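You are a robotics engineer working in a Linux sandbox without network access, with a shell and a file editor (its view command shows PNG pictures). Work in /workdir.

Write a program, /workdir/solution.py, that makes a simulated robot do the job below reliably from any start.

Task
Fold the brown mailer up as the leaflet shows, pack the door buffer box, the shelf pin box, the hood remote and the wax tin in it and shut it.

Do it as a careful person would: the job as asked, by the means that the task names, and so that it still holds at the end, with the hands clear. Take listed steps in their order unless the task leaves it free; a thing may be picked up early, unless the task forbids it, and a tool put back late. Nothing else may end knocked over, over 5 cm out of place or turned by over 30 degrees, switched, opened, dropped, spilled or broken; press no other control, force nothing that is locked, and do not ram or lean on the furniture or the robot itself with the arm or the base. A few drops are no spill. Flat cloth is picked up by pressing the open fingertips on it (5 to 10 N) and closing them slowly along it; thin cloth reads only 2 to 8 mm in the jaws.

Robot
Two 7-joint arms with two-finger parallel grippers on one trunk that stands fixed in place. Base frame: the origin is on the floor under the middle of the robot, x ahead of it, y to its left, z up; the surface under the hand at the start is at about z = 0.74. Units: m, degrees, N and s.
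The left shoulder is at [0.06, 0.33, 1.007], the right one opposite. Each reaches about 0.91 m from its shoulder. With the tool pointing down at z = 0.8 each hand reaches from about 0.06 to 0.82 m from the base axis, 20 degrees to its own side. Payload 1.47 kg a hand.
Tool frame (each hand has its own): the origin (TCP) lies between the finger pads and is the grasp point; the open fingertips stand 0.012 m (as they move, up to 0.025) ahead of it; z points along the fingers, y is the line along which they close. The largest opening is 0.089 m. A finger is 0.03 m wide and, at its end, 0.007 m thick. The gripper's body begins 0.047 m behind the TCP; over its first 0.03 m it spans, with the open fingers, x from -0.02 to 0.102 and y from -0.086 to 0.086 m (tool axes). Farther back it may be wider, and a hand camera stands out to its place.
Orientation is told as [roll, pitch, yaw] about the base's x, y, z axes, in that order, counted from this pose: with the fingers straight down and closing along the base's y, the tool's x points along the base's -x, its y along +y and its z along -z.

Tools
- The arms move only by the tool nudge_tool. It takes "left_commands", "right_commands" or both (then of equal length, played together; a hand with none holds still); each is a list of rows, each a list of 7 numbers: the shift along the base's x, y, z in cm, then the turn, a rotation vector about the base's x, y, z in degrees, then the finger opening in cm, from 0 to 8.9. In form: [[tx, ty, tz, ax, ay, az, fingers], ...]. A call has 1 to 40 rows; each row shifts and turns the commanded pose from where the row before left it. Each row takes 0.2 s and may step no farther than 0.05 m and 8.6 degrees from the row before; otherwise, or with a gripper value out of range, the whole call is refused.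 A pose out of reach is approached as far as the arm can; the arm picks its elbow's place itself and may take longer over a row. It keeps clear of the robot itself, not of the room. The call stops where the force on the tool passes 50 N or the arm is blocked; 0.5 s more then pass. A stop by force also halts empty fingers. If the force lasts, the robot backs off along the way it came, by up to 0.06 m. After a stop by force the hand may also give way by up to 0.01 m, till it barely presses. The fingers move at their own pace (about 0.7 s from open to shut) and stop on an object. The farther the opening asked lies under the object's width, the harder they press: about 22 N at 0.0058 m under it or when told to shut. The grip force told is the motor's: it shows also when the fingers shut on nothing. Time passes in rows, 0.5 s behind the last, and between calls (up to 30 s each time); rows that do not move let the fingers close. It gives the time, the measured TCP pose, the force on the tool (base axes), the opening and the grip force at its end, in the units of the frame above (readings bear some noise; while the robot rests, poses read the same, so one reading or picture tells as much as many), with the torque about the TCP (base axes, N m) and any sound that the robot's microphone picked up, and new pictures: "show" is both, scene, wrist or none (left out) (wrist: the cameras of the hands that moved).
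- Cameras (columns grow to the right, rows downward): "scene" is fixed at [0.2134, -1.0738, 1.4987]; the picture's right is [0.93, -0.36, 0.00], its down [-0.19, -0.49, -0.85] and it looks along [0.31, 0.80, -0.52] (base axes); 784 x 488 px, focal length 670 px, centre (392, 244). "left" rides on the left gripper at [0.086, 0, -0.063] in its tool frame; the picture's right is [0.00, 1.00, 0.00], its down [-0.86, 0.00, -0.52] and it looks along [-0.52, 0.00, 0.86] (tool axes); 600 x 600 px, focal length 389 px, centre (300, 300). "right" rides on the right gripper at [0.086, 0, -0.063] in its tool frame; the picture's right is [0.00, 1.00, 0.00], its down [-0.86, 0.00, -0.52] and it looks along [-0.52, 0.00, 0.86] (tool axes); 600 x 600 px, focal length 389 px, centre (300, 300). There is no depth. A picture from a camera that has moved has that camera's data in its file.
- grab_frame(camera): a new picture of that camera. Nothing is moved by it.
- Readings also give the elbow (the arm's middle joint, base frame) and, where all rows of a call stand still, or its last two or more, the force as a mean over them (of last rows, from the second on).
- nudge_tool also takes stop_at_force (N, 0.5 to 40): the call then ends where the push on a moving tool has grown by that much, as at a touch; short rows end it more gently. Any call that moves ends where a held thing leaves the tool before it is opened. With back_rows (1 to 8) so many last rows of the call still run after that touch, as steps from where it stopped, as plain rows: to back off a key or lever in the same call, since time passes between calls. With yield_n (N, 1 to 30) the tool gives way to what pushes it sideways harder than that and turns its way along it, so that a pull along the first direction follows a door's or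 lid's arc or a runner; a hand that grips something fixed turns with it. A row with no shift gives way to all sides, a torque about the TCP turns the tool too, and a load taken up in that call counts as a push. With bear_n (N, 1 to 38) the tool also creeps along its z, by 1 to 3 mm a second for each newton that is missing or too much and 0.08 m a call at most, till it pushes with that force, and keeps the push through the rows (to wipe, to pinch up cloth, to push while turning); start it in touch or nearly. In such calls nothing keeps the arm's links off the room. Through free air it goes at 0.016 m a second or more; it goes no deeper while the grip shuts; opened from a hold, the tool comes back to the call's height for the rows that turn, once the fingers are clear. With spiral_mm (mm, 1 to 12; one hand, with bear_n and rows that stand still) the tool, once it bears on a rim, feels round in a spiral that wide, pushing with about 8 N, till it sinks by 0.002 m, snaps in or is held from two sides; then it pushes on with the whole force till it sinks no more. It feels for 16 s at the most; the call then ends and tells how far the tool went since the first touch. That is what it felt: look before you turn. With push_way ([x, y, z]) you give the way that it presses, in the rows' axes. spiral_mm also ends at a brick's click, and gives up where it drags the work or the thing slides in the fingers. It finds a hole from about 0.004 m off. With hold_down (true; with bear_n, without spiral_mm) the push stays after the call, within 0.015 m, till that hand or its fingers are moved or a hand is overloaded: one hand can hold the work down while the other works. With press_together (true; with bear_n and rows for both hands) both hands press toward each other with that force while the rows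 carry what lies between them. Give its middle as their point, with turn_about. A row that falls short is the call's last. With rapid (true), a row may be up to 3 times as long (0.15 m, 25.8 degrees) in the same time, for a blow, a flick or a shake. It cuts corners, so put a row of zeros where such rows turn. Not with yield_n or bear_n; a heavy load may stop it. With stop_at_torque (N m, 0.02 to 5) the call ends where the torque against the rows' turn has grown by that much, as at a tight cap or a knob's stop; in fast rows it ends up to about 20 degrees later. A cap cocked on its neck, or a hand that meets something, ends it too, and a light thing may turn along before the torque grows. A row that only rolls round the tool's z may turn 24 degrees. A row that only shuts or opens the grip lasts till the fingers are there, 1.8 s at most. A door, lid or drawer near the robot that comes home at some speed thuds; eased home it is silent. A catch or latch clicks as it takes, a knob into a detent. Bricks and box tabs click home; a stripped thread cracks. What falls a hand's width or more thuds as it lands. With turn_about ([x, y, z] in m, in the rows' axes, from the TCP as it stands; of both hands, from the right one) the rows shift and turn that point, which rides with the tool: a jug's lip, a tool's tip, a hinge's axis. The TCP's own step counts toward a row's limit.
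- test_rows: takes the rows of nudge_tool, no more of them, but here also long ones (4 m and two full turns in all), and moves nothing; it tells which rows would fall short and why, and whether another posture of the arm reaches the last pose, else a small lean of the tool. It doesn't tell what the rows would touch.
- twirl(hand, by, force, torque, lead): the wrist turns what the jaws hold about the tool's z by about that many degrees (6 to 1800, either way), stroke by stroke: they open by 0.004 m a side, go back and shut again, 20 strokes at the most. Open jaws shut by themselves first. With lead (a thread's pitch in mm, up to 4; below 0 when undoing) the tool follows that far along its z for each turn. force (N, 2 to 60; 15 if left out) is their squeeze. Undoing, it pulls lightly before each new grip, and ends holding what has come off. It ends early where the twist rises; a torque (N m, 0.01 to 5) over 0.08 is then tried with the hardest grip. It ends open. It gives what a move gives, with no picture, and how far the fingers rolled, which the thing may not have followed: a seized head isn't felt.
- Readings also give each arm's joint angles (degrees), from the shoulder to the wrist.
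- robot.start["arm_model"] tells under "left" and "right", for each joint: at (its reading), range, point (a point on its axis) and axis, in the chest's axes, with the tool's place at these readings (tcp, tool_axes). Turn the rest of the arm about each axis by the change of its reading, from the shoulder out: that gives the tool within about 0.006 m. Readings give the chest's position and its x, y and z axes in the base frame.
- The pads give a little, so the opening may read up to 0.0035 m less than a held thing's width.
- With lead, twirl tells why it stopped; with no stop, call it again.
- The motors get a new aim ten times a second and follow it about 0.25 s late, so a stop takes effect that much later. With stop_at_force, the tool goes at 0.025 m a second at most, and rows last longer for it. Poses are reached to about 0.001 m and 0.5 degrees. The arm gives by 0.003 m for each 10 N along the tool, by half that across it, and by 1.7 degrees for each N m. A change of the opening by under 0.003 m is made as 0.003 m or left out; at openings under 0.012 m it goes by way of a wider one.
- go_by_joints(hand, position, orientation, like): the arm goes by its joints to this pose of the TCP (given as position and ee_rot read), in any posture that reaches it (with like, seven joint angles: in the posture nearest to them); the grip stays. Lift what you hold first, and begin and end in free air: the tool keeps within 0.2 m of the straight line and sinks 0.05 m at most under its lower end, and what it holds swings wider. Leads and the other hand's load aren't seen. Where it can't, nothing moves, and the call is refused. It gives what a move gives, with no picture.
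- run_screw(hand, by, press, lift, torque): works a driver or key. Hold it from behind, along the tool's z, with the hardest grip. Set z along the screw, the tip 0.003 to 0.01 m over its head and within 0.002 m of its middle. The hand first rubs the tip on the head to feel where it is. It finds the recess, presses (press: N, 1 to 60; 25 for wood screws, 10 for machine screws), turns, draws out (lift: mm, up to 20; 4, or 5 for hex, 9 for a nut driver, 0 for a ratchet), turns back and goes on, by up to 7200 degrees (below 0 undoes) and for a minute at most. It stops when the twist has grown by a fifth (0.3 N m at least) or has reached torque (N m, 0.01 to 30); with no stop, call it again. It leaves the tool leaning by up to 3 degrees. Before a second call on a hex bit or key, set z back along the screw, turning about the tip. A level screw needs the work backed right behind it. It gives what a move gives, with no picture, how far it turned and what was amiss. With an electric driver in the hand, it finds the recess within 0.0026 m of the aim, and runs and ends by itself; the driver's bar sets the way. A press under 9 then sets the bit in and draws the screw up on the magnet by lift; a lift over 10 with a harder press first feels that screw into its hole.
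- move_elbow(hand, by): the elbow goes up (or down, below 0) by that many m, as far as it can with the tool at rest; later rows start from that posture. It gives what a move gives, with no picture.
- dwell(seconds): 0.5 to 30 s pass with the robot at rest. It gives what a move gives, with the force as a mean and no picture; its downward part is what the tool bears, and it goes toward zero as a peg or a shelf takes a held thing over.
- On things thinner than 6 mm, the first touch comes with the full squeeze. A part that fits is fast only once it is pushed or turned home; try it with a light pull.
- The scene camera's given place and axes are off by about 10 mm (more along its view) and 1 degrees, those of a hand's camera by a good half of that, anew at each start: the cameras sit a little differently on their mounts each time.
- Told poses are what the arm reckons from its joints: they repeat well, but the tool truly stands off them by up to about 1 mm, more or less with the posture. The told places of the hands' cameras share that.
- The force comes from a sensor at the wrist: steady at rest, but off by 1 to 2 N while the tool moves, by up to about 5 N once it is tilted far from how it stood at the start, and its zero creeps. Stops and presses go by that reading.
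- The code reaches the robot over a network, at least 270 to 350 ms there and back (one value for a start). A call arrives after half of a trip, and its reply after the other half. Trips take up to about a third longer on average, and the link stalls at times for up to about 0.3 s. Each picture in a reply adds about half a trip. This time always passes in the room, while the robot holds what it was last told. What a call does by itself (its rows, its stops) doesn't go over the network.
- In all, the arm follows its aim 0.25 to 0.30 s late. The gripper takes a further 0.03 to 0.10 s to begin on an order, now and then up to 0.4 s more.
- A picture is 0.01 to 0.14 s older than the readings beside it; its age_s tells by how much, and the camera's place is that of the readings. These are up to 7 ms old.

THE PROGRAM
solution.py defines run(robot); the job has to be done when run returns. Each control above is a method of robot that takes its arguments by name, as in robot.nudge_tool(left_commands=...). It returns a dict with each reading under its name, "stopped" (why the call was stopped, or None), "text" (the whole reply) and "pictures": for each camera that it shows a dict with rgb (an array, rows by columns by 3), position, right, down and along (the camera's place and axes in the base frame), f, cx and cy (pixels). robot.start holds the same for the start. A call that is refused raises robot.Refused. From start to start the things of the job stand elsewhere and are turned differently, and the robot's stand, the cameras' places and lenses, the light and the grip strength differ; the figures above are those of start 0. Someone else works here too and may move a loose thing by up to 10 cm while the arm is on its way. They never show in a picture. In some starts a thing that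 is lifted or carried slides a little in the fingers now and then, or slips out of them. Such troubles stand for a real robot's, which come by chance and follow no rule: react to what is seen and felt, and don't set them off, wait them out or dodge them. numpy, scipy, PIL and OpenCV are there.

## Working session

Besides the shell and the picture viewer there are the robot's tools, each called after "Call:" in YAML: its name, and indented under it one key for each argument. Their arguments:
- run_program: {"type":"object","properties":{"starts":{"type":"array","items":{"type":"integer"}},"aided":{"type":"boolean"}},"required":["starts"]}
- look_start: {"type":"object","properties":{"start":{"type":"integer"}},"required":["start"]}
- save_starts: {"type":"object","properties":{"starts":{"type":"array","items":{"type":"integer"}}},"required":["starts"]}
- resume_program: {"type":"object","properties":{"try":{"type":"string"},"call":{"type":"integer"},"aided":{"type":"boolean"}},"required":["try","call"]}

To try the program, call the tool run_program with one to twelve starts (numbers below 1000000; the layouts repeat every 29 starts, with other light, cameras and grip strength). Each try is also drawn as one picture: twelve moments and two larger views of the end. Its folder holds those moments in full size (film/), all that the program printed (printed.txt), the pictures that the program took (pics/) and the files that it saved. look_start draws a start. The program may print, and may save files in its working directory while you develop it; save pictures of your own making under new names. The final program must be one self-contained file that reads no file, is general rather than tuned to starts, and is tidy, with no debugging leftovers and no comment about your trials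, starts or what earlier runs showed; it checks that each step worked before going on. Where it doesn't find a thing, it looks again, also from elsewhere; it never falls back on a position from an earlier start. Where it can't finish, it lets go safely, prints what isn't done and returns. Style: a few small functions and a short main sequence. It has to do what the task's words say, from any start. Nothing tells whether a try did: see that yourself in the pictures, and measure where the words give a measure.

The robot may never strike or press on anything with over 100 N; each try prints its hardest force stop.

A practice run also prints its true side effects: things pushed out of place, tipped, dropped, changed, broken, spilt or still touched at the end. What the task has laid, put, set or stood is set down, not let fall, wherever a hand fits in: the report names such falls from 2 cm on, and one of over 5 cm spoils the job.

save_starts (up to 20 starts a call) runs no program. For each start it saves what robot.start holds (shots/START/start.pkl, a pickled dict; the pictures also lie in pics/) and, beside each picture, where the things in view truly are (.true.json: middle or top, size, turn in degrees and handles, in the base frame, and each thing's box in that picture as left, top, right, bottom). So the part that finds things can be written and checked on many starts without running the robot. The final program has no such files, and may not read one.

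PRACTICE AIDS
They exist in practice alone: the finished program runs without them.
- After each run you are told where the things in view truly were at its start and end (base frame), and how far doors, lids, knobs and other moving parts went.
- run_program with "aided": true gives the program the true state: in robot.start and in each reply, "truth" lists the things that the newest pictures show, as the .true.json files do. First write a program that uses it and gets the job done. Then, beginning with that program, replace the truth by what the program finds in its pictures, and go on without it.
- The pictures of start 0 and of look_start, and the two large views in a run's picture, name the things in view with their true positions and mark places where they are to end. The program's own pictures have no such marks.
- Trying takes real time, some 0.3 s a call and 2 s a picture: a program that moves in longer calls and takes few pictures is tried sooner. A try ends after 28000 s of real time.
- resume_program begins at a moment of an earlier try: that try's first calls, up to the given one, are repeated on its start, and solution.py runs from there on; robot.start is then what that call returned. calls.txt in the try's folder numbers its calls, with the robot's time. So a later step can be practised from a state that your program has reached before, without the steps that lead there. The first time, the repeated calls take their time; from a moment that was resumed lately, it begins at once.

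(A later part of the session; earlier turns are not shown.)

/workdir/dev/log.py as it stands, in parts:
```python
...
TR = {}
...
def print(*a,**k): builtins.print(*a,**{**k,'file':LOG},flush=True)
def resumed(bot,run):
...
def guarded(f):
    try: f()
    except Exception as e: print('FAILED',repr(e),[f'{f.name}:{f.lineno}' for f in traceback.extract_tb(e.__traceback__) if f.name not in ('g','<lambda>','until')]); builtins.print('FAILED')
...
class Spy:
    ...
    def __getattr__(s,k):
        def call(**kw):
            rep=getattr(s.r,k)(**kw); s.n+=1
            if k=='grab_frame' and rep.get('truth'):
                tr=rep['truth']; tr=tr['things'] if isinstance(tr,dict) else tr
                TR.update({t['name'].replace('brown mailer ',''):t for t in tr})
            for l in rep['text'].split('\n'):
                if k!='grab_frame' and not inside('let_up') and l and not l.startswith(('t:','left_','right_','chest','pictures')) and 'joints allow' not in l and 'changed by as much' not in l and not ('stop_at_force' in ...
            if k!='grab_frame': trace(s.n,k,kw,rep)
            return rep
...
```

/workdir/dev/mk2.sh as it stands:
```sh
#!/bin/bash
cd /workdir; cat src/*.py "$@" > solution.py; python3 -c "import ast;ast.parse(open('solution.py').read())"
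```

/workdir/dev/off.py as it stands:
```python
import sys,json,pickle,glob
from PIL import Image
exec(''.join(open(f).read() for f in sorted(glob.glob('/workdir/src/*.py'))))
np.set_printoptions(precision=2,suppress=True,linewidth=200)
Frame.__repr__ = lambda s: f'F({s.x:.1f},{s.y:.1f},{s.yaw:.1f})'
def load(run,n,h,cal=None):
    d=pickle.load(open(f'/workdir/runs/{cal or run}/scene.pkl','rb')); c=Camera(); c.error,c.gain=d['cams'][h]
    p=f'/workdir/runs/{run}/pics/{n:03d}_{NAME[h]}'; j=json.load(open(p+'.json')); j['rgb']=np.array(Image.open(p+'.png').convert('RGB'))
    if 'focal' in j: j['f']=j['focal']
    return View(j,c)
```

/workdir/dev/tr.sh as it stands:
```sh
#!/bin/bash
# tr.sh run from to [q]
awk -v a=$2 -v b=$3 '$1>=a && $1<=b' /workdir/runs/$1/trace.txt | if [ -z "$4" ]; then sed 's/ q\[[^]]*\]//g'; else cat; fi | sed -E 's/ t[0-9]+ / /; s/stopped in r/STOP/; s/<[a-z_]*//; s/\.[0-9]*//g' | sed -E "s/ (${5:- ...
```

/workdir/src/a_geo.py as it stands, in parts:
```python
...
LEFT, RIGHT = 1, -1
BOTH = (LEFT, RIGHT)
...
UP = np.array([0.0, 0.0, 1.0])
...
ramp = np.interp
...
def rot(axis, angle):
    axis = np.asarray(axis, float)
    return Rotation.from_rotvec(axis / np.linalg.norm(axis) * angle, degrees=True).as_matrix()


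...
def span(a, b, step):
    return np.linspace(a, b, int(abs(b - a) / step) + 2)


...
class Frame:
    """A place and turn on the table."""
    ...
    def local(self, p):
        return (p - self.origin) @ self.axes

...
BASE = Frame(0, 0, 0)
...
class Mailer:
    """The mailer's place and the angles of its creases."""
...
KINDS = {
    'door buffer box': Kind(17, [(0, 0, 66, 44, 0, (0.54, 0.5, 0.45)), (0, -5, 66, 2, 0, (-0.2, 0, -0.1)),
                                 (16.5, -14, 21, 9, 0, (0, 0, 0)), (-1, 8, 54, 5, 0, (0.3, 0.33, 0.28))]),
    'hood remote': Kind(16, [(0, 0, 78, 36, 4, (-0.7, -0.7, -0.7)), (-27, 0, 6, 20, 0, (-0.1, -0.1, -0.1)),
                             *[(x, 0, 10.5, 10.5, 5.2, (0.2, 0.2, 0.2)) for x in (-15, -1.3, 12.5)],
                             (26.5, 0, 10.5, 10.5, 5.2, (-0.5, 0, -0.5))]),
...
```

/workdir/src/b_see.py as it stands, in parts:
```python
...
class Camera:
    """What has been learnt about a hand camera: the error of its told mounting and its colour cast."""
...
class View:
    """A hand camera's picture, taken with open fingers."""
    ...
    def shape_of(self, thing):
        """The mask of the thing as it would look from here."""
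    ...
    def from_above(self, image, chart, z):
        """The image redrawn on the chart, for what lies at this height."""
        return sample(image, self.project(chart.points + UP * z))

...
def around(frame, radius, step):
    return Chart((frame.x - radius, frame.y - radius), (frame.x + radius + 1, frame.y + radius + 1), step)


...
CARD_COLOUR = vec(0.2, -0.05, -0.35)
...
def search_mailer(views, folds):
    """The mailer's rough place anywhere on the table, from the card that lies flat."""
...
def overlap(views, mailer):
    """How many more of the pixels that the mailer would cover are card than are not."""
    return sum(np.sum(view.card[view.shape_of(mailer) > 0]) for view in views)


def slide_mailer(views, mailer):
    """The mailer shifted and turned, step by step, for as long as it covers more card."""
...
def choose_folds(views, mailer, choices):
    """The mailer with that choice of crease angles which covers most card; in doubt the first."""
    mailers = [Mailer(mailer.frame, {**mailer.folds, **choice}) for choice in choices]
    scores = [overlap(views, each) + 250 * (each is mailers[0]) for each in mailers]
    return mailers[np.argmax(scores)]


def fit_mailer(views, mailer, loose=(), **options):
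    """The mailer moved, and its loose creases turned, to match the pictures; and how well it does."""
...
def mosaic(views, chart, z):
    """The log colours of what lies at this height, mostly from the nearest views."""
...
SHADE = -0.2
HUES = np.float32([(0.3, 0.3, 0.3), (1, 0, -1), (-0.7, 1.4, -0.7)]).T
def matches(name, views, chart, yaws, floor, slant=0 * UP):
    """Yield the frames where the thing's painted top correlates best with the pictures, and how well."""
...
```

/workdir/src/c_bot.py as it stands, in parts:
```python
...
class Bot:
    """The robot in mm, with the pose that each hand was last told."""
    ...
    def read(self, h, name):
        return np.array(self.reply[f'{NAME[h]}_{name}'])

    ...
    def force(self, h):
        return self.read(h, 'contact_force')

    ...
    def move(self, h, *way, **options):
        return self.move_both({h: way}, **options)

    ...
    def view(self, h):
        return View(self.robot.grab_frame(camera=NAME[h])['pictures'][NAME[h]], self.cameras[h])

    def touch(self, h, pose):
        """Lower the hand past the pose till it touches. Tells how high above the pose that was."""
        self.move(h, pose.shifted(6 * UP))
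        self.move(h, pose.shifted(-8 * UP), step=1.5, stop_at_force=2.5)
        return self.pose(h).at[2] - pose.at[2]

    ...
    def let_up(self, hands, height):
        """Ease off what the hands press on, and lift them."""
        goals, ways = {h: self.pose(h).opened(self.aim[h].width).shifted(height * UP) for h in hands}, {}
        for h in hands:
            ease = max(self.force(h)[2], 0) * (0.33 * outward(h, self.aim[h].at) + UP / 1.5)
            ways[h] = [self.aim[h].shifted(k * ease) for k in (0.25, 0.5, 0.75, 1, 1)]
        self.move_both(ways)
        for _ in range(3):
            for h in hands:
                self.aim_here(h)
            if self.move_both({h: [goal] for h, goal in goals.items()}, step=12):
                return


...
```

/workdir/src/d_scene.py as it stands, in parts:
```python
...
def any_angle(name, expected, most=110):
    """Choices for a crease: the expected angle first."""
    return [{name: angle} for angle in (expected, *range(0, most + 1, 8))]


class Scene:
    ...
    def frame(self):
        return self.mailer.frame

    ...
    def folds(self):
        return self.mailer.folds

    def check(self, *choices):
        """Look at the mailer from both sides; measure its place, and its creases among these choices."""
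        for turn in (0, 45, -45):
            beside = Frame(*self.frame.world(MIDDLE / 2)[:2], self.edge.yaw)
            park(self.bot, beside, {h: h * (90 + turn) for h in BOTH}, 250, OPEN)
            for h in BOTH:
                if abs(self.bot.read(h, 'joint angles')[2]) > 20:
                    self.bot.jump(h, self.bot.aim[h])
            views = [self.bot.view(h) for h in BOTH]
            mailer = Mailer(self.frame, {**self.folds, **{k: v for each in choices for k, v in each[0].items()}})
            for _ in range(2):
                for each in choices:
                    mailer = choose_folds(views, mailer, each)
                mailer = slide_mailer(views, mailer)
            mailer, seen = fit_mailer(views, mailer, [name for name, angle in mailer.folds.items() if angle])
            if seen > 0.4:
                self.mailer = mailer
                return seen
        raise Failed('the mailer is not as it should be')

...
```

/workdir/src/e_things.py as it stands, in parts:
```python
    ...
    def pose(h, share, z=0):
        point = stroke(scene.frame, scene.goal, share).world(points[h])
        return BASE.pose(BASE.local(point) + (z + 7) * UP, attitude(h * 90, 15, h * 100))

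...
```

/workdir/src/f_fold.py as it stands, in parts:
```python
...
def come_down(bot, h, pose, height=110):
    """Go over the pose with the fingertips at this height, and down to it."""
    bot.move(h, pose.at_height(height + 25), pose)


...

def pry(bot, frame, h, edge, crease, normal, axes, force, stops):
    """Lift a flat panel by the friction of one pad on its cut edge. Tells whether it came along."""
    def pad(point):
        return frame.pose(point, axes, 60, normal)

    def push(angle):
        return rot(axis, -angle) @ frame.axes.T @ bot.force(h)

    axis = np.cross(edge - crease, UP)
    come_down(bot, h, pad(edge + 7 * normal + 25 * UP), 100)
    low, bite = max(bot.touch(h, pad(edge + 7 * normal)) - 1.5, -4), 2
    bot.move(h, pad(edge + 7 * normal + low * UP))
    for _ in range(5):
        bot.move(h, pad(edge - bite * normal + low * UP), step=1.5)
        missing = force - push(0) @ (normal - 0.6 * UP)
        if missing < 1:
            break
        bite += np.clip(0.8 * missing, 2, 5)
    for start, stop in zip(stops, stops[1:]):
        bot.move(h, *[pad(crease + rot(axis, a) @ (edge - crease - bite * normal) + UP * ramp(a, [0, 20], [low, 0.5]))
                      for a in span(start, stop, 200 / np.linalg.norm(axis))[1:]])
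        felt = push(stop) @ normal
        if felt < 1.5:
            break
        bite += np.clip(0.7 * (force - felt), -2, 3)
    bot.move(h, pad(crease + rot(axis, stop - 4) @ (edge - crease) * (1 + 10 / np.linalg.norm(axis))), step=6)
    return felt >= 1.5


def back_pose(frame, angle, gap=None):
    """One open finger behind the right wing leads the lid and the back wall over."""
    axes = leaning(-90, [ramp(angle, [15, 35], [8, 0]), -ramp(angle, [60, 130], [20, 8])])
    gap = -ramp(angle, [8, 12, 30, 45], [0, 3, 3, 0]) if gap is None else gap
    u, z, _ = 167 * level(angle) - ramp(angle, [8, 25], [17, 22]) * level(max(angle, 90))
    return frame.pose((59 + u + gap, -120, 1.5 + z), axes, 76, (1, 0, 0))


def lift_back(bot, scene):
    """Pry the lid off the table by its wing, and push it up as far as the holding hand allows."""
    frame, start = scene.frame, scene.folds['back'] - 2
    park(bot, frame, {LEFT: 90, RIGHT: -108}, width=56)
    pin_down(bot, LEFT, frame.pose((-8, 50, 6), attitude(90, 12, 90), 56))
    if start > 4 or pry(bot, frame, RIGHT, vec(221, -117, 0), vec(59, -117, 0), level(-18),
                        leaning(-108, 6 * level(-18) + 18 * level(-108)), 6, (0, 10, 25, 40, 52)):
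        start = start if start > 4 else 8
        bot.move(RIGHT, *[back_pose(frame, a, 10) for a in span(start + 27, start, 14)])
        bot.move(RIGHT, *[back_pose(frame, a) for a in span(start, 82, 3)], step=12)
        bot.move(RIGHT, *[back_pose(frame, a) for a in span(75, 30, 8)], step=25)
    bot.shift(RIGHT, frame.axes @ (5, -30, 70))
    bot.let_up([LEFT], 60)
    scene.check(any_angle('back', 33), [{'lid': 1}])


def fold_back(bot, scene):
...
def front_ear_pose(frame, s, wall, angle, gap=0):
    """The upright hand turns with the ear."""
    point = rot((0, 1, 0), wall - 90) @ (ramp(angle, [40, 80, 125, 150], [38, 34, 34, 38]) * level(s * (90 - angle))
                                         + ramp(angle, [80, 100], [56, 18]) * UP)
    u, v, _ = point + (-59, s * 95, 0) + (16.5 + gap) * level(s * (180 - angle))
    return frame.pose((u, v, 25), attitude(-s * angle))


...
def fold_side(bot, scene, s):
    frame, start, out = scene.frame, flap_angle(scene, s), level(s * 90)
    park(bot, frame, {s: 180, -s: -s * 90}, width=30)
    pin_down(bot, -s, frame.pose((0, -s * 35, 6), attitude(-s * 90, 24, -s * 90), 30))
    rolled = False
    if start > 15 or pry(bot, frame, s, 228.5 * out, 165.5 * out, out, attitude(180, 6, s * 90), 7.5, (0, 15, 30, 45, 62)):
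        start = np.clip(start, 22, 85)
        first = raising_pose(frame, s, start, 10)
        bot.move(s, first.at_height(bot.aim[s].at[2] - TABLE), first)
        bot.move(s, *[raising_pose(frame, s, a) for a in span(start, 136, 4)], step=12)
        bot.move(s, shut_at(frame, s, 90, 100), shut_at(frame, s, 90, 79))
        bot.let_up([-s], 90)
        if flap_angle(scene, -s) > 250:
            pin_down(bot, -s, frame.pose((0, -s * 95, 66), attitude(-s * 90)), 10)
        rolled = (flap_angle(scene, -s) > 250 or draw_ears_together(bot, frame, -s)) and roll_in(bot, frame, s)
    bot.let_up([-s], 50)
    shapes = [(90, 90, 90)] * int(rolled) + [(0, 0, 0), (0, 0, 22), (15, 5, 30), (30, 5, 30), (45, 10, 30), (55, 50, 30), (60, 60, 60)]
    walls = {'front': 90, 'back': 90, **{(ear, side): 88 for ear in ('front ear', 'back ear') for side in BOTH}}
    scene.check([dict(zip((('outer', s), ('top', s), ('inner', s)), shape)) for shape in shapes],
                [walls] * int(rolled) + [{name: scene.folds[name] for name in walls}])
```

View /tmp/m.png

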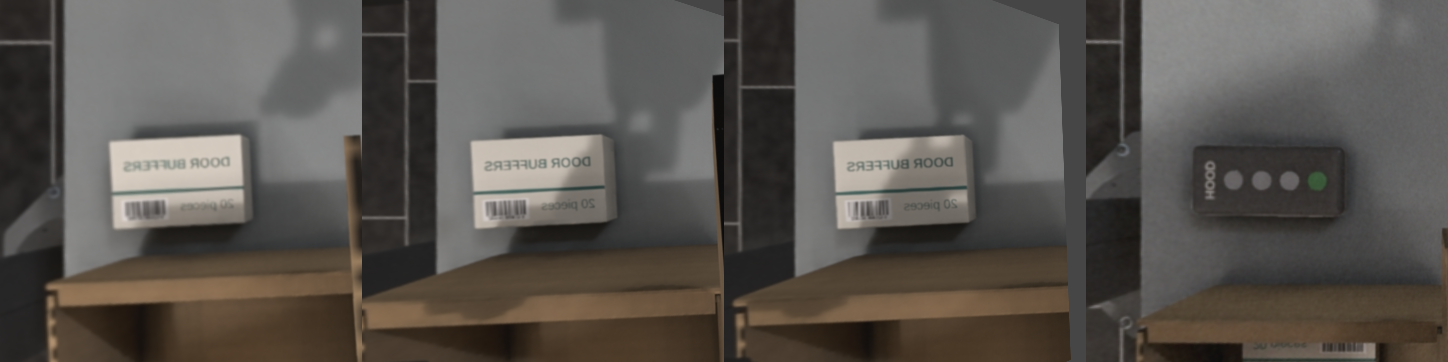

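```bash
cd /workdir
python3 - <<'E'
import re
p='/workdir/src/f_fold.py'; s=open(p).read()
a=s.index('def pry('); b=s.index('def back_pose')
s=s[:a]+'''def pry(bot, frame, h, edge, crease, normal, axes, force, last):
    """Lift a flat panel by the friction of one pad on its cut edge. Tells whether it came along."""
    def pad(angle, bite, low):
        return frame.pose(crease + rot(axis, angle) @ (edge - crease - bite * normal) + low * UP, axes, 60, normal)

    def push(angle):
        return rot(axis, -angle) @ frame.axes.T @ (bot.force(h) - idle)

    axis = np.cross(edge - crease, UP)
    come_down(bot, h, pad(0, -7, 25), 100)
    idle = bot.force(h)
    low, bite = max(bot.touch(h, pad(0, -7, 0)) - 2, -4.5), 2
    bot.move(h, pad(0, -7, low))
    for _ in range(6):
        low -= push(0)[2] < 2.5
        bot.move(h, pad(0, bite, low), step=1.5)
        missing = force - push(0) @ (normal - 0.6 * UP)
        if missing < 1:
            break
        bite += np.clip(0.8 * missing, 2, 5)
    for angle in range(7, last + 1, 7):
        bite += 0.7 * (angle < 30)
        bot.move(h, *[pad(a, bite, ramp(a, [0, 20], [low, 0.5]))
                      for a in span(angle - 7, angle, 200 / np.linalg.norm(axis))[1:]])
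        felt = push(angle) @ normal
        if felt < 1.5:
            break
        bite += np.clip(0.7 * (force - felt), -2, 3)
    bot.move(h, pad(angle - 4, -10, 0), step=6)
    return felt >= 1.5


'''+s[b:]
s=s.replace("6, (0, 10, 25, 40, 52))","6, 49)").replace("7.5, (0, 15, 30, 45, 62))","7.5, 63)")
s=s.replace('''    """The upright hand turns with the ear."""
''','''    """The upright hand turns with the ear, whose wall first stands up under the push and then leans back."""
    wall = ramp(angle, [0, 25, 70, 100], [wall, 88, 88, 62])
''')
open(p,'w').write(s)
p='/workdir/dev/log.py'; s=open(p).read()
s=s.replace("""                TR.update({t['name'].replace('brown mailer ',''):t for t in tr})
            for l""","""                TR.update({t['name'].replace('brown mailer ',''):t for t in tr})
                TRUTHS[s.n]=(kw['camera'],tr); pickle.dump(TRUTHS,open('truths.pkl','wb'))
            for l""").replace("TR = {}","TR = {}; TRUTHS={}")
open(p,'w').write(s)
E
grep -n "fold_ears" runs/056_start95/log.txt; dev/tr.sh 056_start95 181 200 "" 'b|[a-z]+R'
cat > dev/x.py <<'E'
def run(robot):
    bot=Bot(Spy(robot))
    def f():
        scene=resumed(bot,'056_start192'); scene.check()
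        lift_back(bot,scene); fold_back(bot,scene)
    guarded(f)
E
dev/mk2.sh dev/log.py dev/x.py
```

```text
20:== 162 fold_ears -1 t=324
22:== 181 fold_ears 1 t=383
182 travel |L [-15 254 106] F[-0 -0 0] w0 |R [-14 -255 105] F[0 0 -0] w0 T[0 -0] 0 f=59
183 come_down |R [0 -203 20] F[0 0 0] w76 T[0 -0] 0 f=59
184 touch |R [0 -203 12] F[0 0 0] w76 T[0 -0] 0 f=59
185 touch STOP |R [0 -203 6] F[0 -0 0] w76 T[0 -0] 0 f=59
186 bear |R [-1 -203 5] F[-1 3 23] w81 T[0 -0] 0 f=59
187 fold_ears |L [97 127 4] F[-0 0 0] w0 |r [-1 -203 5] F[-1 3 23] w81 T[0 -0] 0 beL=3 f=59
188 fold_ears |L [34 76 35] F[-0 -0 0] w0 |r [-1 -203 5] F[-1 2 24] w81 T[-0 -0] 0 beL=134 f=59
189 fold_ears |L [40 124 31] F[-0 -0 0] w0 |r [-1 -203 5] F[-2 2 24] w81 T[-0 -0] 0 beL=78 f=59
190 fold_ears |L [40 165 91] F[-0 -0 0] w0 |r [-1 -203 5] F[-1 2 23] w81 T[-0 -0] 0 beL=78 f=59
191 fold_ears |L [-123 132 25] F[0 -0 -0] w0 |r [-1 -203 5] F[-2 2 24] w81 T[-0 -0] 0 f=59
192 fold_ears |L [-37 81 25] F[-1 -0 -0] w0 |r [2 -206 3] F[2 -1 22] w81 T[29 -3] -7 f=90 beL=78
193 fold_ears |L [-70 123 24] F[-0 -0 0] w0 |r [2 -206 3] F[2 -1 22] w81 T[29 -3] -7 f=69
194 fold_ears |L [-70 143 114] F[-0 -0 -0] w0 |r [2 -206 3] F[2 -1 22] w81 T[29 -3] -7 f=69
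195 let_up STOP |R [2 -203 5] F[1 0 1] w76 T[28 -0] -7 f=69
196 let_up |R [1 -207 61] F[0 0 -0] w76 T[28 -0] -7 f=69
197 travel |L [2 254 237] F[0 -0 -0] w89 |R [20 -256 236] F[0 0 -0] w89 T[28 -0] -7 f=69
200 travel |L [150 220 155] F[-0 -0 0] w89 T[0 1] -0 beL=78 l=3
```

Call:
resume_program:
  try: "056_start192"
  call: 118
  aided: true

```text
start 192: the program ran to its end; ended at 336 s after 49 calls; force stops 0; side effects: none; picture: runs/057_start192/film.png
truly, at the start (base frame, m): brown mailer middle [0.571, -0.023, 0.741], turned -108.0 degrees; door buffer box middle [0.865, -0.226, 0.748], turned -99.0 degrees; brown mailer inside top [0.575, -0.024, 0.743], turned -108.0 degrees; shelf pin box middle [0.531, 0.276, 0.749], turned 168.0 degrees; hood remote middle [0.458, -0.359, 0.748], turned -60.0 degrees; wax tin middle [0.804, 0.167, 0.749], turned -153.0 degrees; brown mailer right inner wall middle [0.508, -0.212, 0.741], turned to 0.0 degrees (shut 90.0, open 0.0); brown mailer right front ear middle [0.448, -0.11, 0.741], turned to -0.0 degrees (shut 90.0, open 0.0); brown mailer right wall top middle [0.519, -0.18, 0.741], turned to 0.0 degrees (shut 90.0, open 0.0); brown mailer right outer wall middle [0.53, -0.146, 0.741], turned to -0.0 degrees (shut 90.0, open 0.0); brown mailer left front ear middle [0.525, 0.12, 0.741], turned to -0.0 degrees (shut 90.0, open 0.0); brown mailer right back ear middle [0.617, -0.166, 0.741], turned to 0.0 degrees (shut 90.0, open 0.0); brown mailer front wall middle [0.485, 0.005, 0.741], turned to 0.0 degrees (shut 90.0, open 0.0); brown mailer left wall top middle [0.623, 0.133, 0.741], turned to 0.0 degrees (shut 90.0, open 0.0); brown mailer left outer wall middle [0.612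, 0.1, 0.741], turned to -0.0 degrees (shut 90.0, open 0.0); brown mailer left inner wall middle [0.634, 0.166, 0.741], turned to 0.0 degrees (shut 90.0, open 0.0)
truly, at the end (base frame, m): brown mailer middle [0.492, -0.021, 0.742], turned -91.0 degrees; door buffer box middle [0.704, -0.286, 0.748], turned -100.0 degrees; brown mailer inside top [0.496, -0.022, 0.743], turned -91.0 degrees; shelf pin box middle [0.582, 0.277, 0.749], turned 168.0 degrees; hood remote middle [0.581, -0.361, 0.748], turned -60.0 degrees; wax tin middle [0.702, 0.242, 0.749], turned -153.0 degrees; brown mailer right lid wing middle [0.593, -0.134, 0.854], turned to 1.5 degrees (shut 90.0, open 0.0); brown mailer left lid wing middle [0.599, 0.086, 0.854], turned to 0.0 degrees (shut 90.0, open 0.0); brown mailer right inner wall middle [0.487, -0.221, 0.742], turned to 0.0 degrees (shut 90.0, open 0.0); brown mailer left inner wall middle [0.497, 0.178, 0.741], turned to 0.1 degrees (shut 90.0, open 0.0); brown mailer right back ear middle [0.561, -0.144, 0.769], turned to -1.0 degrees (shut 90.0, open 0.0); brown mailer right wall top middle [0.488, -0.186, 0.742], turned to -0.0 degrees (shut 90.0, open 0.0); brown mailer left wall top middle [0.496, 0.143, 0.742], turned to -0.1 degrees (shut 90.0, open 0.0); brown mailer left back ear middle [0.566, 0.098, 0.769], turned to -1.0 degrees (shut 90.0, open 0.0); brown mailer left front ear middle [0.424, 0.101, 0.769], turned to -0.8 degrees (shut 90.0, open 0.0); brown mailer right front ear middle [0.419, -0.141, 0.769], turned to -0.8 degrees (shut 90.0, open 0.0)
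truly, parts that move: brown mailer right inner wall turns from 90 (shut) to 0 (open) degrees: 0 at the start, 0 to 0 on the way, 0 at the end; brown mailer right front ear turns from 90 (shut) to 0 (open) degrees: -0 at the start, -0.8 to -0 on the way, -0.8 at the end; brown mailer right wall top turns from 90 (shut) to 0 (open) degrees: 0 at the start, 0 to 0 on the way, -0 at the end; brown mailer right outer wall turns from 90 (shut) to 0 (open) degrees: -0 at the start, -0 to 0.1 on the way, 0 at the end; brown mailer left front ear turns from 90 (shut) to 0 (open) degrees: -0 at the start, -0.8 to -0 on the way, -0.8 at the end; brown mailer right back ear turns from 90 (shut) to 0 (open) degrees: 0 at the start, -1 to 0 on the way, -1 at the end; brown mailer front wall turns from 90 (shut) to 0 (open) degrees: 0 at the start, 0 to 134.5 on the way, 68.7 at the end; brown mailer left wall top turns from 90 (shut) to 0 (open) degrees: 0 at the start, -0.1 to 0.1 on the way, -0.1 at the end
```

```bash
cd /workdir && cat runs/057_start192/log.txt | cut -c1-200; grep pry runs/057_start192/trace.txt | sed -E 's/\|l [^|]*//; s/ q\[[^]]*\]//' | cut -c1-150
```

```text
#3 F(494.0,-22.0,-0.6) 0.00 err[0. 0. 0.] f=69/69
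#7 F(493.0,-21.3,-0.5) 0.94 err[-1.   0.7  0.1] f=67/69
== 7 lift_back t=241
#35 F(491.8,-20.9,-1.1) 0.88 err[-1.2  1.1  0.1] f=67/69 b=31/32 l=2/-99
== 35 fold_back t=302
#49 F(491.0,-20.6,-1.3) 0.89 err[-1.   0.4 -0.3] f=66/69 b=65/66 l=5/-99
13 t257 come_down<pry |R [202.8 -97.7 33.8] F[-0.4 -0.7 -0.5] w59 T[1. -0.7] 0.5 f=69
14 t258 touch<pry |R [202.5 -97.5 14.] F[-0.2 -0.6 -0.4] w59 T[1. -0.7] 0.5 f=69
15 t260 touch<pry stopped in r |R [203. -97.6 8.1] F[-0.5 -0.5 -0.3] w59 T[1. -0.7] 0.5 f=69
16 t262 pry<lift_back |R [204.4 -96.7 8.] F[-0.6 -0.9 2.6] w59 T[1. -0.7] 0.5 f=69
17 t264 pry<lift_back |R [196.5 -94.1 8.] F[1.8 -1.2 2.4] w60 T[1. -0.7] 0.5 f=69
18 t265 pry<lift_back |R [194.7 -94.9 7.8] F[6.5 -2.7 0.2] w60 T[0. -0.7] -0.5 f=69
19 t267 pry<lift_back |R [192.7 -95.4 26.6] F[5.7 -2.8 -0.4] w60 T[0. -0.7] -0.5 wiR=3 f=69 l=4 b=4
20 t269 pry<lift_back |R [188.5 -95.2 46.1] F[6.2 -2.7 0.] w60 T[0. -0.7] -0.5 wiR=6 f=69 l=8 b=8
21 t272 pry<lift_back |R [182.5 -95.2 63.7] F[5. -2.9 -0.2] w60 T[0. -0.7] -0.5 wiR=8 f=69 l=11 b=12
22 t274 pry<lift_back |R [173.8 -95.1 81.4] F[4.6 -3.2 0.4] w60 T[0. -0.7] -0.5 wiR=11 f=69 l=14 b=17
23 t276 pry<lift_back |R [164.1 -95. 96.9] F[4.9 -3.3 1.2] w60 T[0. -0.7] -0.5 wiR=12 f=69 b=23 l=14
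24 t278 pry<lift_back |R [152.4 -94.6 112.3] F[4.8 -3. 2.2] w60 T[0. -0.7] -0.5 wiR=12 f=69 b=30 l=14
25 t280 pry<lift_back |R [138.7 -94.6 126.1] F[4.7 -2.7 2.5] w60 T[0. -0.7] -0.5 wiR=12 f=69 b=37 l=14
26 t282 pry<lift_back |R [156.4 -97.7 128.8] F[-0.4 -0.5 -0.4] w59 T[0. -0.7] -0.5 f=69 b=9
```

```bash
cd /workdir && sed -n 20,28p runs/056_start95/log.txt | cut -c1-200; cat > /tmp/t.py <<'E'
exec(open('/workdir/dev/off.py').read())
vs=[load('056_start95',198,LEFT),load('056_start95',199,RIGHT)]
Image.fromarray(np.vstack([np.hstack([np.array(Image.open(f'/workdir/runs/056_start95/pics/{n}.png').convert('RGB')) for n in ('198_left','199_right')]),np.hstack([np.dstack([(v.card*100+128)]*3) for v in vs]).astype('u1')])).resize((900,900)).save('/tmp/m.png')
E
python3 /tmp/t.py
```

```text
== 162 fold_ears -1 t=324
#181 F(485.9,37.1,-1.8) 0.87 err[-0.1  0.1  0.2] f=55/59 b=55/55 l=2/-99 feR=79/77 beR=77/77
== 181 fold_ears 1 t=383
#199 F(513.4,35.1,-8.8) 0.86 err[-0.6 -0.9  0.2] f=70/69 b=56/55 feL=82/2 beL=81/-99 feR=78/77 beR=74/76
#206 aside wax tin F(696.8,229.7,0.0) [704. 266.]
== 216 fold_side -1 t=470
  roll_in False
#263 F(569.6,195.9,-17.6) 0.83 err[-0.4 -0.1  0.4] f=66/66 b=65/64 l=2/2 feL=82/2 beL=83/78 feR=77/77 beR=75/-99 oR=29/-99 iR=25/-99
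  not seen wax tin [0.703, 0.268, 0.749]Traceback (most recent call last):
  File "/tmp/t.py", line 2, in <module>
    vs=[load('056_start95',198,LEFT),load('056_start95',199,RIGHT)]
        ~~~~^^^^^^^^^^^^^^^^^^^^^^^^
  File "<string>", line 8, in load
FileNotFoundError: [Errno 2] No such file or directory: '/workdir/runs/056_start95/pics/198_left.json'
```

View /tmp/m.png

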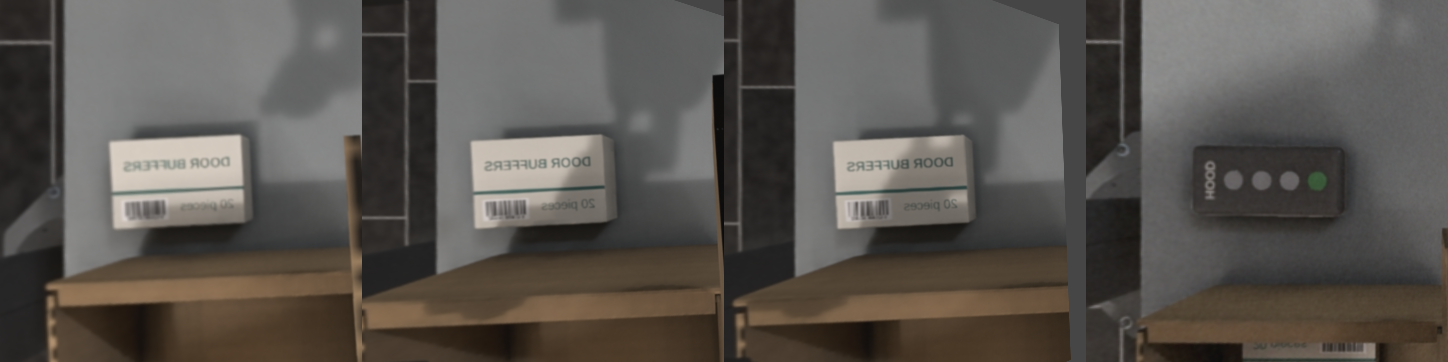

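```bash
cd /workdir && ls runs/056_start95/pics | grep png | tr '\n' ' '; echo; ls runs/057_start192/pics | grep png | tr '\n' ' '; ls runs/057_start192
```

```text
000_left.png 000_right.png 000_scene.png 007_left.png 008_right.png 011_left.png 012_right.png 014_left.png 015_right.png 019_right.png 021_right.png 034_right.png 037_right.png 041_left.png 043_left.png 056_left.png 058_left.png 062_left.png 065_left.png 077_left.png 080_left.png 093_left.png 095_right.png 107_left.png 108_right.png 126_left.png 127_right.png 152_left.png 153_right.png 180_left.png 181_right.png 196_left.png 197_right.png 218_left.png 219_right.png 239_left.png 240_right.png 242_left.png 244_left.png 254_left.png 257_left.png 308_left.png 309_right.png 311_left.png 314_left.png 315_right.png 317_left.png 320_left.png 321_right.png 323_left.png 325_left.png 333_left.png 336_left.png 337_right.png 339_left.png 340_right.png 342_left.png 343_right.png 345_left.png 346_right.png 348_left.png 349_right.png 351_left.png 352_right.png 
147_right.png 148_scene.png 149_left.png 150_right.png 153_left.png 154_right.png 185_left.png 186_right.png 201_left.png 202_right.png calls.txt
film
film.png
log.txt
pics
printed.txt
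solution.py
trace.txt
truths.pkl
```

```bash
cd /workdir && sed -i "s/TRUTHS\[s.n\]=(kw\['camera'\],tr)/TRUTHS[s.n]=(kw['camera'],tr,list(rep['pictures'][kw['camera']]['position']))/" dev/log.py && sed -i 's/198/218/g; s/199/219/g' /tmp/t.py && python3 /tmp/t.py
```

```text
(no output)
```

View /tmp/m.png

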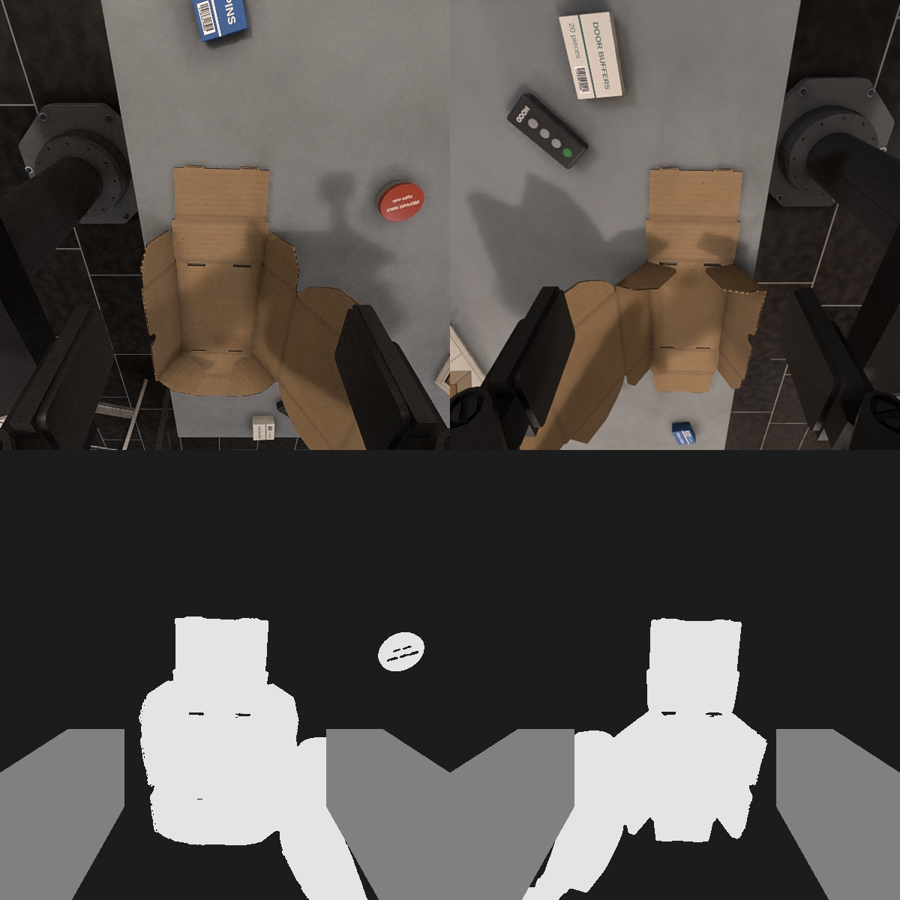

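```bash
cd /workdir && cat > /tmp/t.py <<'E'
exec(open('/workdir/dev/off.py').read())
vs=[load('056_start95',239,LEFT),load('056_start95',240,RIGHT)]
base={'front':70,'back':56,('back ear',1):81,('front ear',1):82,('front ear',-1):78,('back ear',-1):74}
m=Mailer(Frame(513.4,35.1,-8.8),base)
print([ (a,int(overlap(vs,Mailer(m.frame,{**base,('front ear',1):a})))) for a in range(0,110,8)])
ims=[]
for v in vs:
    im=np.dstack([(v.card*100+128)]*3).astype('u1'); im[v.shape_of(m)>0,2]=128; ims.append(im)
Image.fromarray(np.hstack(ims)).resize((900,450)).save('/tmp/m.png')
E
python3 /tmp/t.py
```

```text
[(0, 100732), (8, 100560), (16, 100080), (24, 99845), (32, 99803), (40, 99792), (48, 99808), (56, 99833), (64, 99854), (72, 99874), (80, 99907), (88, 99939), (96, 99968), (104, 99996)]
```

View /tmp/m.png

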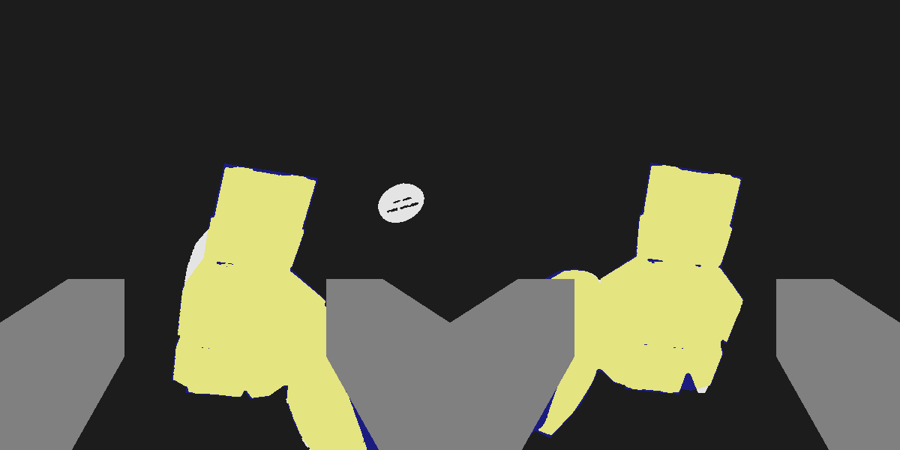

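```bash
cd /workdir && python3 - <<'E'
p='/workdir/src/d_scene.py'; s=open(p).read()
s=s.replace('''            for _ in range(2):
                for each in choices:
                    mailer = choose_folds(views, mailer, each)
                mailer = slide_mailer(views, mailer)
            mailer, seen = fit_mailer(views, mailer, [name for name, angle in mailer.folds.items() if angle])
''','''            for _ in range(3):
                for each in choices:
                    mailer = choose_folds(views, mailer, each)
                loose = [name for name, angle in mailer.folds.items() if angle]
                mailer, seen = fit_mailer(views, slide_mailer(views, mailer), loose)
''')
open(p,'w').write(s)
E
cat dev/tv.py; cat dev/tv3.py; nproc
cat > /tmp/t.py <<'E'
exec(open('/workdir/dev/off.py').read())
import time
views=[load('056_start95',239,LEFT),load('056_start95',240,RIGHT)]
base={'front':55,'back':55,'lid':2,('front ear',-1):79,('back ear',-1):77}
choices=[any_angle('front',55),any_angle('back',55),any_angle(('back ear',1),82),any_angle(('front ear',1),82)]
mailer=Mailer(Frame(485.9,37.1,-1.8),{**base, **{k: v for each in choices for k, v in each[0].items()}})
for _ in range(3):
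    t=time.time()
    for each in choices: mailer = choose_folds(views, mailer, each)
    loose = [name for name, angle in mailer.folds.items() if angle]
    mailer, seen = fit_mailer(views, slide_mailer(views, mailer), loose)
    print(mailer.frame,{k:round(v) for k,v in mailer.folds.items() if v},seen,time.time()-t)
E
python3 /tmp/t.py
```

```text
import pickle,glob,sys,time,numpy as np
np.set_printoptions(precision=2,suppress=True,linewidth=200)
for f in sorted(glob.glob('/workdir/src/[ab]_*.py')): exec(open(f).read())
def truth_frame(T):
    m=T['brown mailer']; yaw=m['yaw']+90
    return Frame(m['centre'][0]*1000,m['centre'][1]*1000,wrap(yaw))
def load(s):
    V=pickle.load(open(glob.glob(f'/workdir/runs/*_start{s}/views.pkl')[0],'rb')); C={h:Camera() for h in BOTH}
    T={}
    for v in V: T.update(v['truth'])
    return [View(v['pic'],C[v['h']]) for v in V],C,T,V
if __name__=='__main__':
  for s in (29,62,95,192,228,260):
    views,C,T,V=load(s); t=time.time(); m=search_mailer(views,{}); t1=time.time()
    m2,seen=fit_mailer(views,m,calibrate=True,reaches=(24,16,10,6,4,3,3)); G=truth_frame(T); f=m2.frame
    print(s,vec(m.frame.x-G.x,m.frame.y-G.y,wrap(m.frame.yaw-G.yaw)),vec(f.x-G.x,f.y-G.y,wrap(f.yaw-G.yaw)),round(seen,2),C[1].error,C[-1].error,round(t1-t,1),round(time.time()-t1,1))
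    print('    single',[vec(q.x-f.x,q.y-f.y,q.yaw-f.yaw) for q in [fit_mailer([v],m2)[0].frame for v in views]])
exec(open('/workdir/dev/tv.py').read().split("if __name__")[0])
acc={n:[] for n in KINDS}
for s in (29,62,95,192,228,260):
    views,C,T,V=load(s); m=search_mailer(views,{}); m,seen=fit_mailer(views,m,calibrate=True,reaches=(24,16,10,6,4,3,3))
    for n in KINDS:
        c=np.array(T[n]['centre'])*1000; ch=Chart((-55,-45),(55,45),0.25); ch.points=Frame(c[0],c[1],T[n]['yaw']+90*(n=='hood remote')).world(ch.points-UP*TABLE)
        for w,v in zip(views,V):
            if w.from_above(w.clear,ch,17).min()>0 and np.linalg.norm(w.place-c)<520:
                im=np.log(w.from_above(v['pic']['rgb']*w.camera.gain+13,ch,KINDS[n].height)); acc[n].append(im-np.median(np.r_[im[:20].reshape(-1,3),im[-20:].reshape(-1,3)],0))
out=[]
for n in KINDS:
    a=np.median(acc[n],0); im=np.clip(np.exp(a)*130,0,255).astype('u1'); print(n,len(acc[n]))
    for p in ((0,14),(25,0),(-25,0)): print('  ',p,a[180+4*p[1]-3:180+4*p[1]+4,220+4*p[0]-3:220+4*p[0]+4].mean((0,1)))
    im[::40,:8]=255; im[:8,20::40]=255
    out.append(im)
cv2.imwrite('dev/v.png',np.hstack(out)[...,::-1])
2
F(513.4,35.7,-8.8) {'front': 70, 'back': 55, 'lid': 1, ('front ear', 1): 82, ('back ear', 1): 8, ('front ear', -1): 78, ('back ear', -1): 74} 0.7566137566137566 0.35527849197387695
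F(513.4,35.0,-8.8) {'front': 70, 'back': 56, 'lid': 0, ('back ear', 1): 81, ('front ear', -1): 77, ('back ear', -1): 73} 0.9382504288164666 0.279834508895874
F(513.4,35.0,-8.8) {'front': 70, 'back': 56, 'lid': 0, ('back ear', 1): 81, ('front ear', -1): 76, ('back ear', -1): 73} 0.9332191780821918 0.2924189567565918
```

```bash
cd /workdir && cat > dev/items_data.py <<'E'
exec(open('/workdir/dev/off.py').read())
import os
def cases():
    out=[]
    if not os.path.exists('/tmp/cal.pkl'):
        cal={}
        for s in (29,62,95,192,228,260):
            V=pickle.load(open(f'/workdir/runs/049_start{s}/views.pkl','rb')); C={h:Camera() for h in BOTH}
            views=[View(v['pic'],C[v['h']]) for v in V]; fit_mailer(views,search_mailer(views,{}),calibrate=True,reaches=(24,16,10,6,4,3,3)); cal[s]={h:(c.error,c.gain) for h,c in C.items()}
        pickle.dump(cal,open('/tmp/cal.pkl','wb'))
    cal=pickle.load(open('/tmp/cal.pkl','rb'))
    for s in cal:
        V=pickle.load(open(f'/workdir/runs/049_start{s}/views.pkl','rb')); C={h:Camera() for h in BOTH}; T={}
        for h in BOTH: C[h].error,C[h].gain=cal[s][h]
        for v in V: T.update(v['truth'])
        for i,v in enumerate(V):
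            w=View(v['pic'],C[v['h']])
            for n in KINDS:
                F=Frame(*np.array(T[n]['centre'][:2])*1000,T[n]['yaw']+90*(n=='hood remote'))
                out.append((f'{s}.{i}',n,w,F,0,w.from_above(w.clear,around(F,36,12),17).min()>0 and np.linalg.norm(w.place-F.origin)<560))
    for n in (297,299,301): out.append((f'29:{n}','door buffer box',load('056_start29',n,RIGHT),Frame(460,-201,177),0,True))
    out.append(('62:367','hood remote',load('056_start62',367,RIGHT),Frame(465,-110,0),0,True))
    return out
E
cat > /tmp/t.py <<'E'
exec(open('/workdir/dev/items_data.py').read())
def edges_of(image, step, eps):
    slopes = np.dstack(np.gradient(cv2.GaussianBlur(np.float32(image), (0, 0), SIG), step, axis=(0, 1)))
    return slopes / (np.linalg.norm(slopes, axis=2, keepdims=True) + eps)
def painted(name, yaw, step, ground, slant):
    def distance(patch, shift=0):
        x, y, length, width, radius, _ = patch
        out = abs(Frame(0, 0, yaw).local(points - shift)[..., :2] - (x, y)) - (length / 2, width / 2) + radius
        return np.linalg.norm(np.maximum(out, 0), axis=2) + np.minimum(out.max(2), 0) - radius
    points, patches = around(BASE, 60, step).points, KINDS[name].patches
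    body=np.min([distance(patches[0], k * slant) for k in (0,0.25,0.5,0.75, 1)], 0)
    picture = np.zeros(points.shape) + ground
    for patch in patches:
        picture += np.clip(0.5 - (body if patch is patches[0] else distance(patch)) / max(step, 2), 0, 1)[..., None] * (patch[5] - picture)
    return picture, np.float32(body < 3)
def fine(name,view,rough,floor,yaws,R=64,step=1):
    H=KINDS[name].height; chart=around(rough,R,step); sight=view.place-rough.origin; slant=sight*(1,1,0)*H/sight[2]
    image=edges_of(mosaic([view],chart,floor+H)@HUES,step,EPS); sq=np.sum(image**2,2); scores=[]
    for yaw in yaws:
        pic,mask=painted(name,yaw,step,(CARD_COLOUR if floor else 0)+SHADE,slant); t=edges_of(pic@HUES,step,EPS)*mask[...,None]
        shared=sum(cv2.filter2D(image[...,c],-1,t[...,c]) for c in range(6))
        scores.append(shared/np.sqrt((cv2.filter2D(sq,-1,mask)+1)*np.sum(t**2)))
    scores=np.array(scores); k=np.unravel_index(scores.argmax(),scores.shape)
    return Frame(*chart.points[k[1:]][:2],yaws[k[0]]),scores.max()
C=[c for c in cases() if c[5]]; print(len(C))
import time
cand=[]
for tag,n,w,F,fl,_ in C:
    ch=around(F,200,3); cand.append([r for r in matches(n,[w],ch,[0] if n=='wax tin' else np.arange(0,360,12),fl)][:3])
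for SIG,EPS in ((1,.03),(1.5,.03),(1.5,.06),(1,.06)):
    res={n:([],[],[]) for n in KINDS}; t0=time.time()
    for (tag,n,w,F,fl,_),cs in zip(C,cand):
        for rough,s in cs:
            yaws=[0] if n=='wax tin' else rough.yaw+np.add.outer((0,180),np.arange(-12,13,4)).ravel()
            f,sc=fine(n,w,rough,fl,yaws); e=np.hypot(f.x-F.x,f.y-F.y)
            if e<6: res[n][0].append(sc); res[n][1].append(e)
            else: res[n][2].append(sc)
            if ':' in tag and (e<6 or sc>.25): print('   ',tag,f,round(sc,2))
    print(SIG,EPS,round(time.time()-t0))
    for n,(a,e,b) in res.items(): print('  ',n,len(a),'true',np.sort(a)[:4],np.median(a).round(2),'err',np.sort(e)[-3:],'false',np.sort(b)[-4:])
E
timeout 560 python3 /tmp/t.py
```

```text
34
    29:297 F(457.0,-201.0,176.0) 0.68
    29:297 F(397.0,-72.0,268.0) 0.32
    29:297 F(425.0,-331.0,452.0) 0.39
    29:299 F(458.0,-201.0,176.0) 0.6
    29:299 F(448.0,-258.0,180.0) 0.38
    29:299 F(468.0,-263.0,268.0) 0.45
    29:301 F(458.0,-201.0,176.0) 0.58
    29:301 F(533.0,-237.0,268.0) 0.34
    29:301 F(427.0,-269.0,88.0) 0.4
    62:367 F(463.0,-110.0,0.0) 0.6
    62:367 F(266.0,-217.0,192.0) 0.32
    62:367 F(350.0,-79.0,176.0) 0.29
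1 0.03 26
   door buffer box 10 true [0.58 0.59 0.6  0.61] 0.62 err [2.24 3.   3.  ] false [0.45 0.45 0.45 0.47]
   hood remote 8 true [0.49 0.6  0.61 0.79] 0.79 err [2.   2.   2.24] false [0.4  0.42 0.43 0.45]
   shelf pin box 11 true [0.66 0.69 0.71 0.71] 0.72 err [1.41 1.41 2.  ] false [0.41 0.41 0.42 0.44]
   wax tin 7 true [0.5  0.51 0.53 0.57] 0.57 err [2.   2.83 3.16] false [0.42 0.42 0.43 0.44]
    29:297 F(457.0,-201.0,176.0) 0.73
    29:297 F(396.0,-71.0,268.0) 0.36
    29:297 F(425.0,-331.0,452.0) 0.45
    29:299 F(457.0,-201.0,176.0) 0.64
    29:299 F(450.0,-292.0,376.0) 0.42
    29:299 F(468.0,-263.0,268.0) 0.49
    29:301 F(458.0,-201.0,176.0) 0.63
    29:301 F(518.0,-236.0,264.0) 0.39
    29:301 F(427.0,-269.0,88.0) 0.43
    62:367 F(464.0,-110.0,0.0) 0.66
    62:367 F(266.0,-217.0,192.0) 0.38
    62:367 F(350.0,-79.0,176.0) 0.36
1.5 0.03 26
   door buffer box 10 true [0.63 0.64 0.65 0.65] 0.67 err [3.   3.   4.47] false [0.48 0.48 0.49 0.5 ]
   hood remote 8 true [0.51 0.66 0.66 0.84] 0.85 err [1.41 2.   2.  ] false [0.42 0.45 0.46 0.47]
   shelf pin box 11 true [0.7  0.74 0.75 0.75] 0.76 err [1.41 1.41 2.  ] false [0.44 0.45 0.45 0.46]
   wax tin 7 true [0.56 0.59 0.59 0.67] 0.67 err [2.24 2.24 3.16] false [0.45 0.45 0.46 0.46]
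    29:297 F(456.0,-201.0,176.0) 0.74
    29:297 F(397.0,-72.0,268.0) 0.34
    29:297 F(425.0,-331.0,452.0) 0.46
    29:299 F(458.0,-201.0,176.0) 0.66
    29:299 F(450.0,-292.0,376.0) 0.44
    29:299 F(468.0,-263.0,268.0) 0.51
    29:301 F(458.0,-201.0,176.0) 0.65
    29:301 F(518.0,-236.0,264.0) 0.41
    29:301 F(427.0,-269.0,88.0) 0.45
    62:367 F(463.0,-110.0,0.0) 0.69
    62:367 F(266.0,-217.0,192.0) 0.39
    62:367 F(350.0,-79.0,176.0) 0.37
1.5 0.06 27
   door buffer box 10 true [0.65 0.65 0.65 0.66] 0.68 err [3.   4.   4.47] false [0.51 0.51 0.52 0.53]
   hood remote 8 true [0.52 0.67 0.69 0.84] 0.86 err [2. 2. 2.] false [0.41 0.46 0.47 0.48]
   shelf pin box 11 true [0.7  0.73 0.75 0.75] 0.76 err [1.41 1.41 2.  ] false [0.45 0.46 0.46 0.47]
   wax tin 7 true [0.54 0.57 0.59 0.66] 0.66 err [2.24 2.24 3.16] false [0.47 0.47 0.47 0.48]
    29:297 F(457.0,-201.0,176.0) 0.7
    29:297 F(397.0,-71.0,268.0) 0.3
    29:297 F(425.0,-331.0,272.0) 0.4
    29:299 F(458.0,-201.0,176.0) 0.64
    29:299 F(449.0,-293.0,196.0) 0.39
    29:299 F(468.0,-263.0,268.0) 0.46
    29:301 F(458.0,-201.0,176.0) 0.62
    29:301 F(517.0,-236.0,264.0) 0.36
    29:301 F(427.0,-269.0,88.0) 0.42
    62:367 F(463.0,-110.0,0.0) 0.62
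    62:367 F(266.0,-217.0,192.0) 0.33
    62:367 F(350.0,-79.0,176.0) 0.31
1 0.06 26
   door buffer box 9 true [0.62 0.62 0.63 0.64] 0.65 err [2.24 3.   3.  ] false [0.47 0.48 0.49 0.6 ]
   hood remote 8 true [0.5  0.62 0.62 0.79] 0.8 err [2.   2.   2.24] false [0.39 0.44 0.45 0.46]
   shelf pin box 11 true [0.66 0.69 0.7  0.71] 0.72 err [1.41 1.41 2.  ] false [0.42 0.42 0.43 0.44]
   wax tin 7 true [0.49 0.5  0.5  0.57] 0.57 err [2.   2.24 2.83] false [0.43 0.43 0.44 0.46]
```

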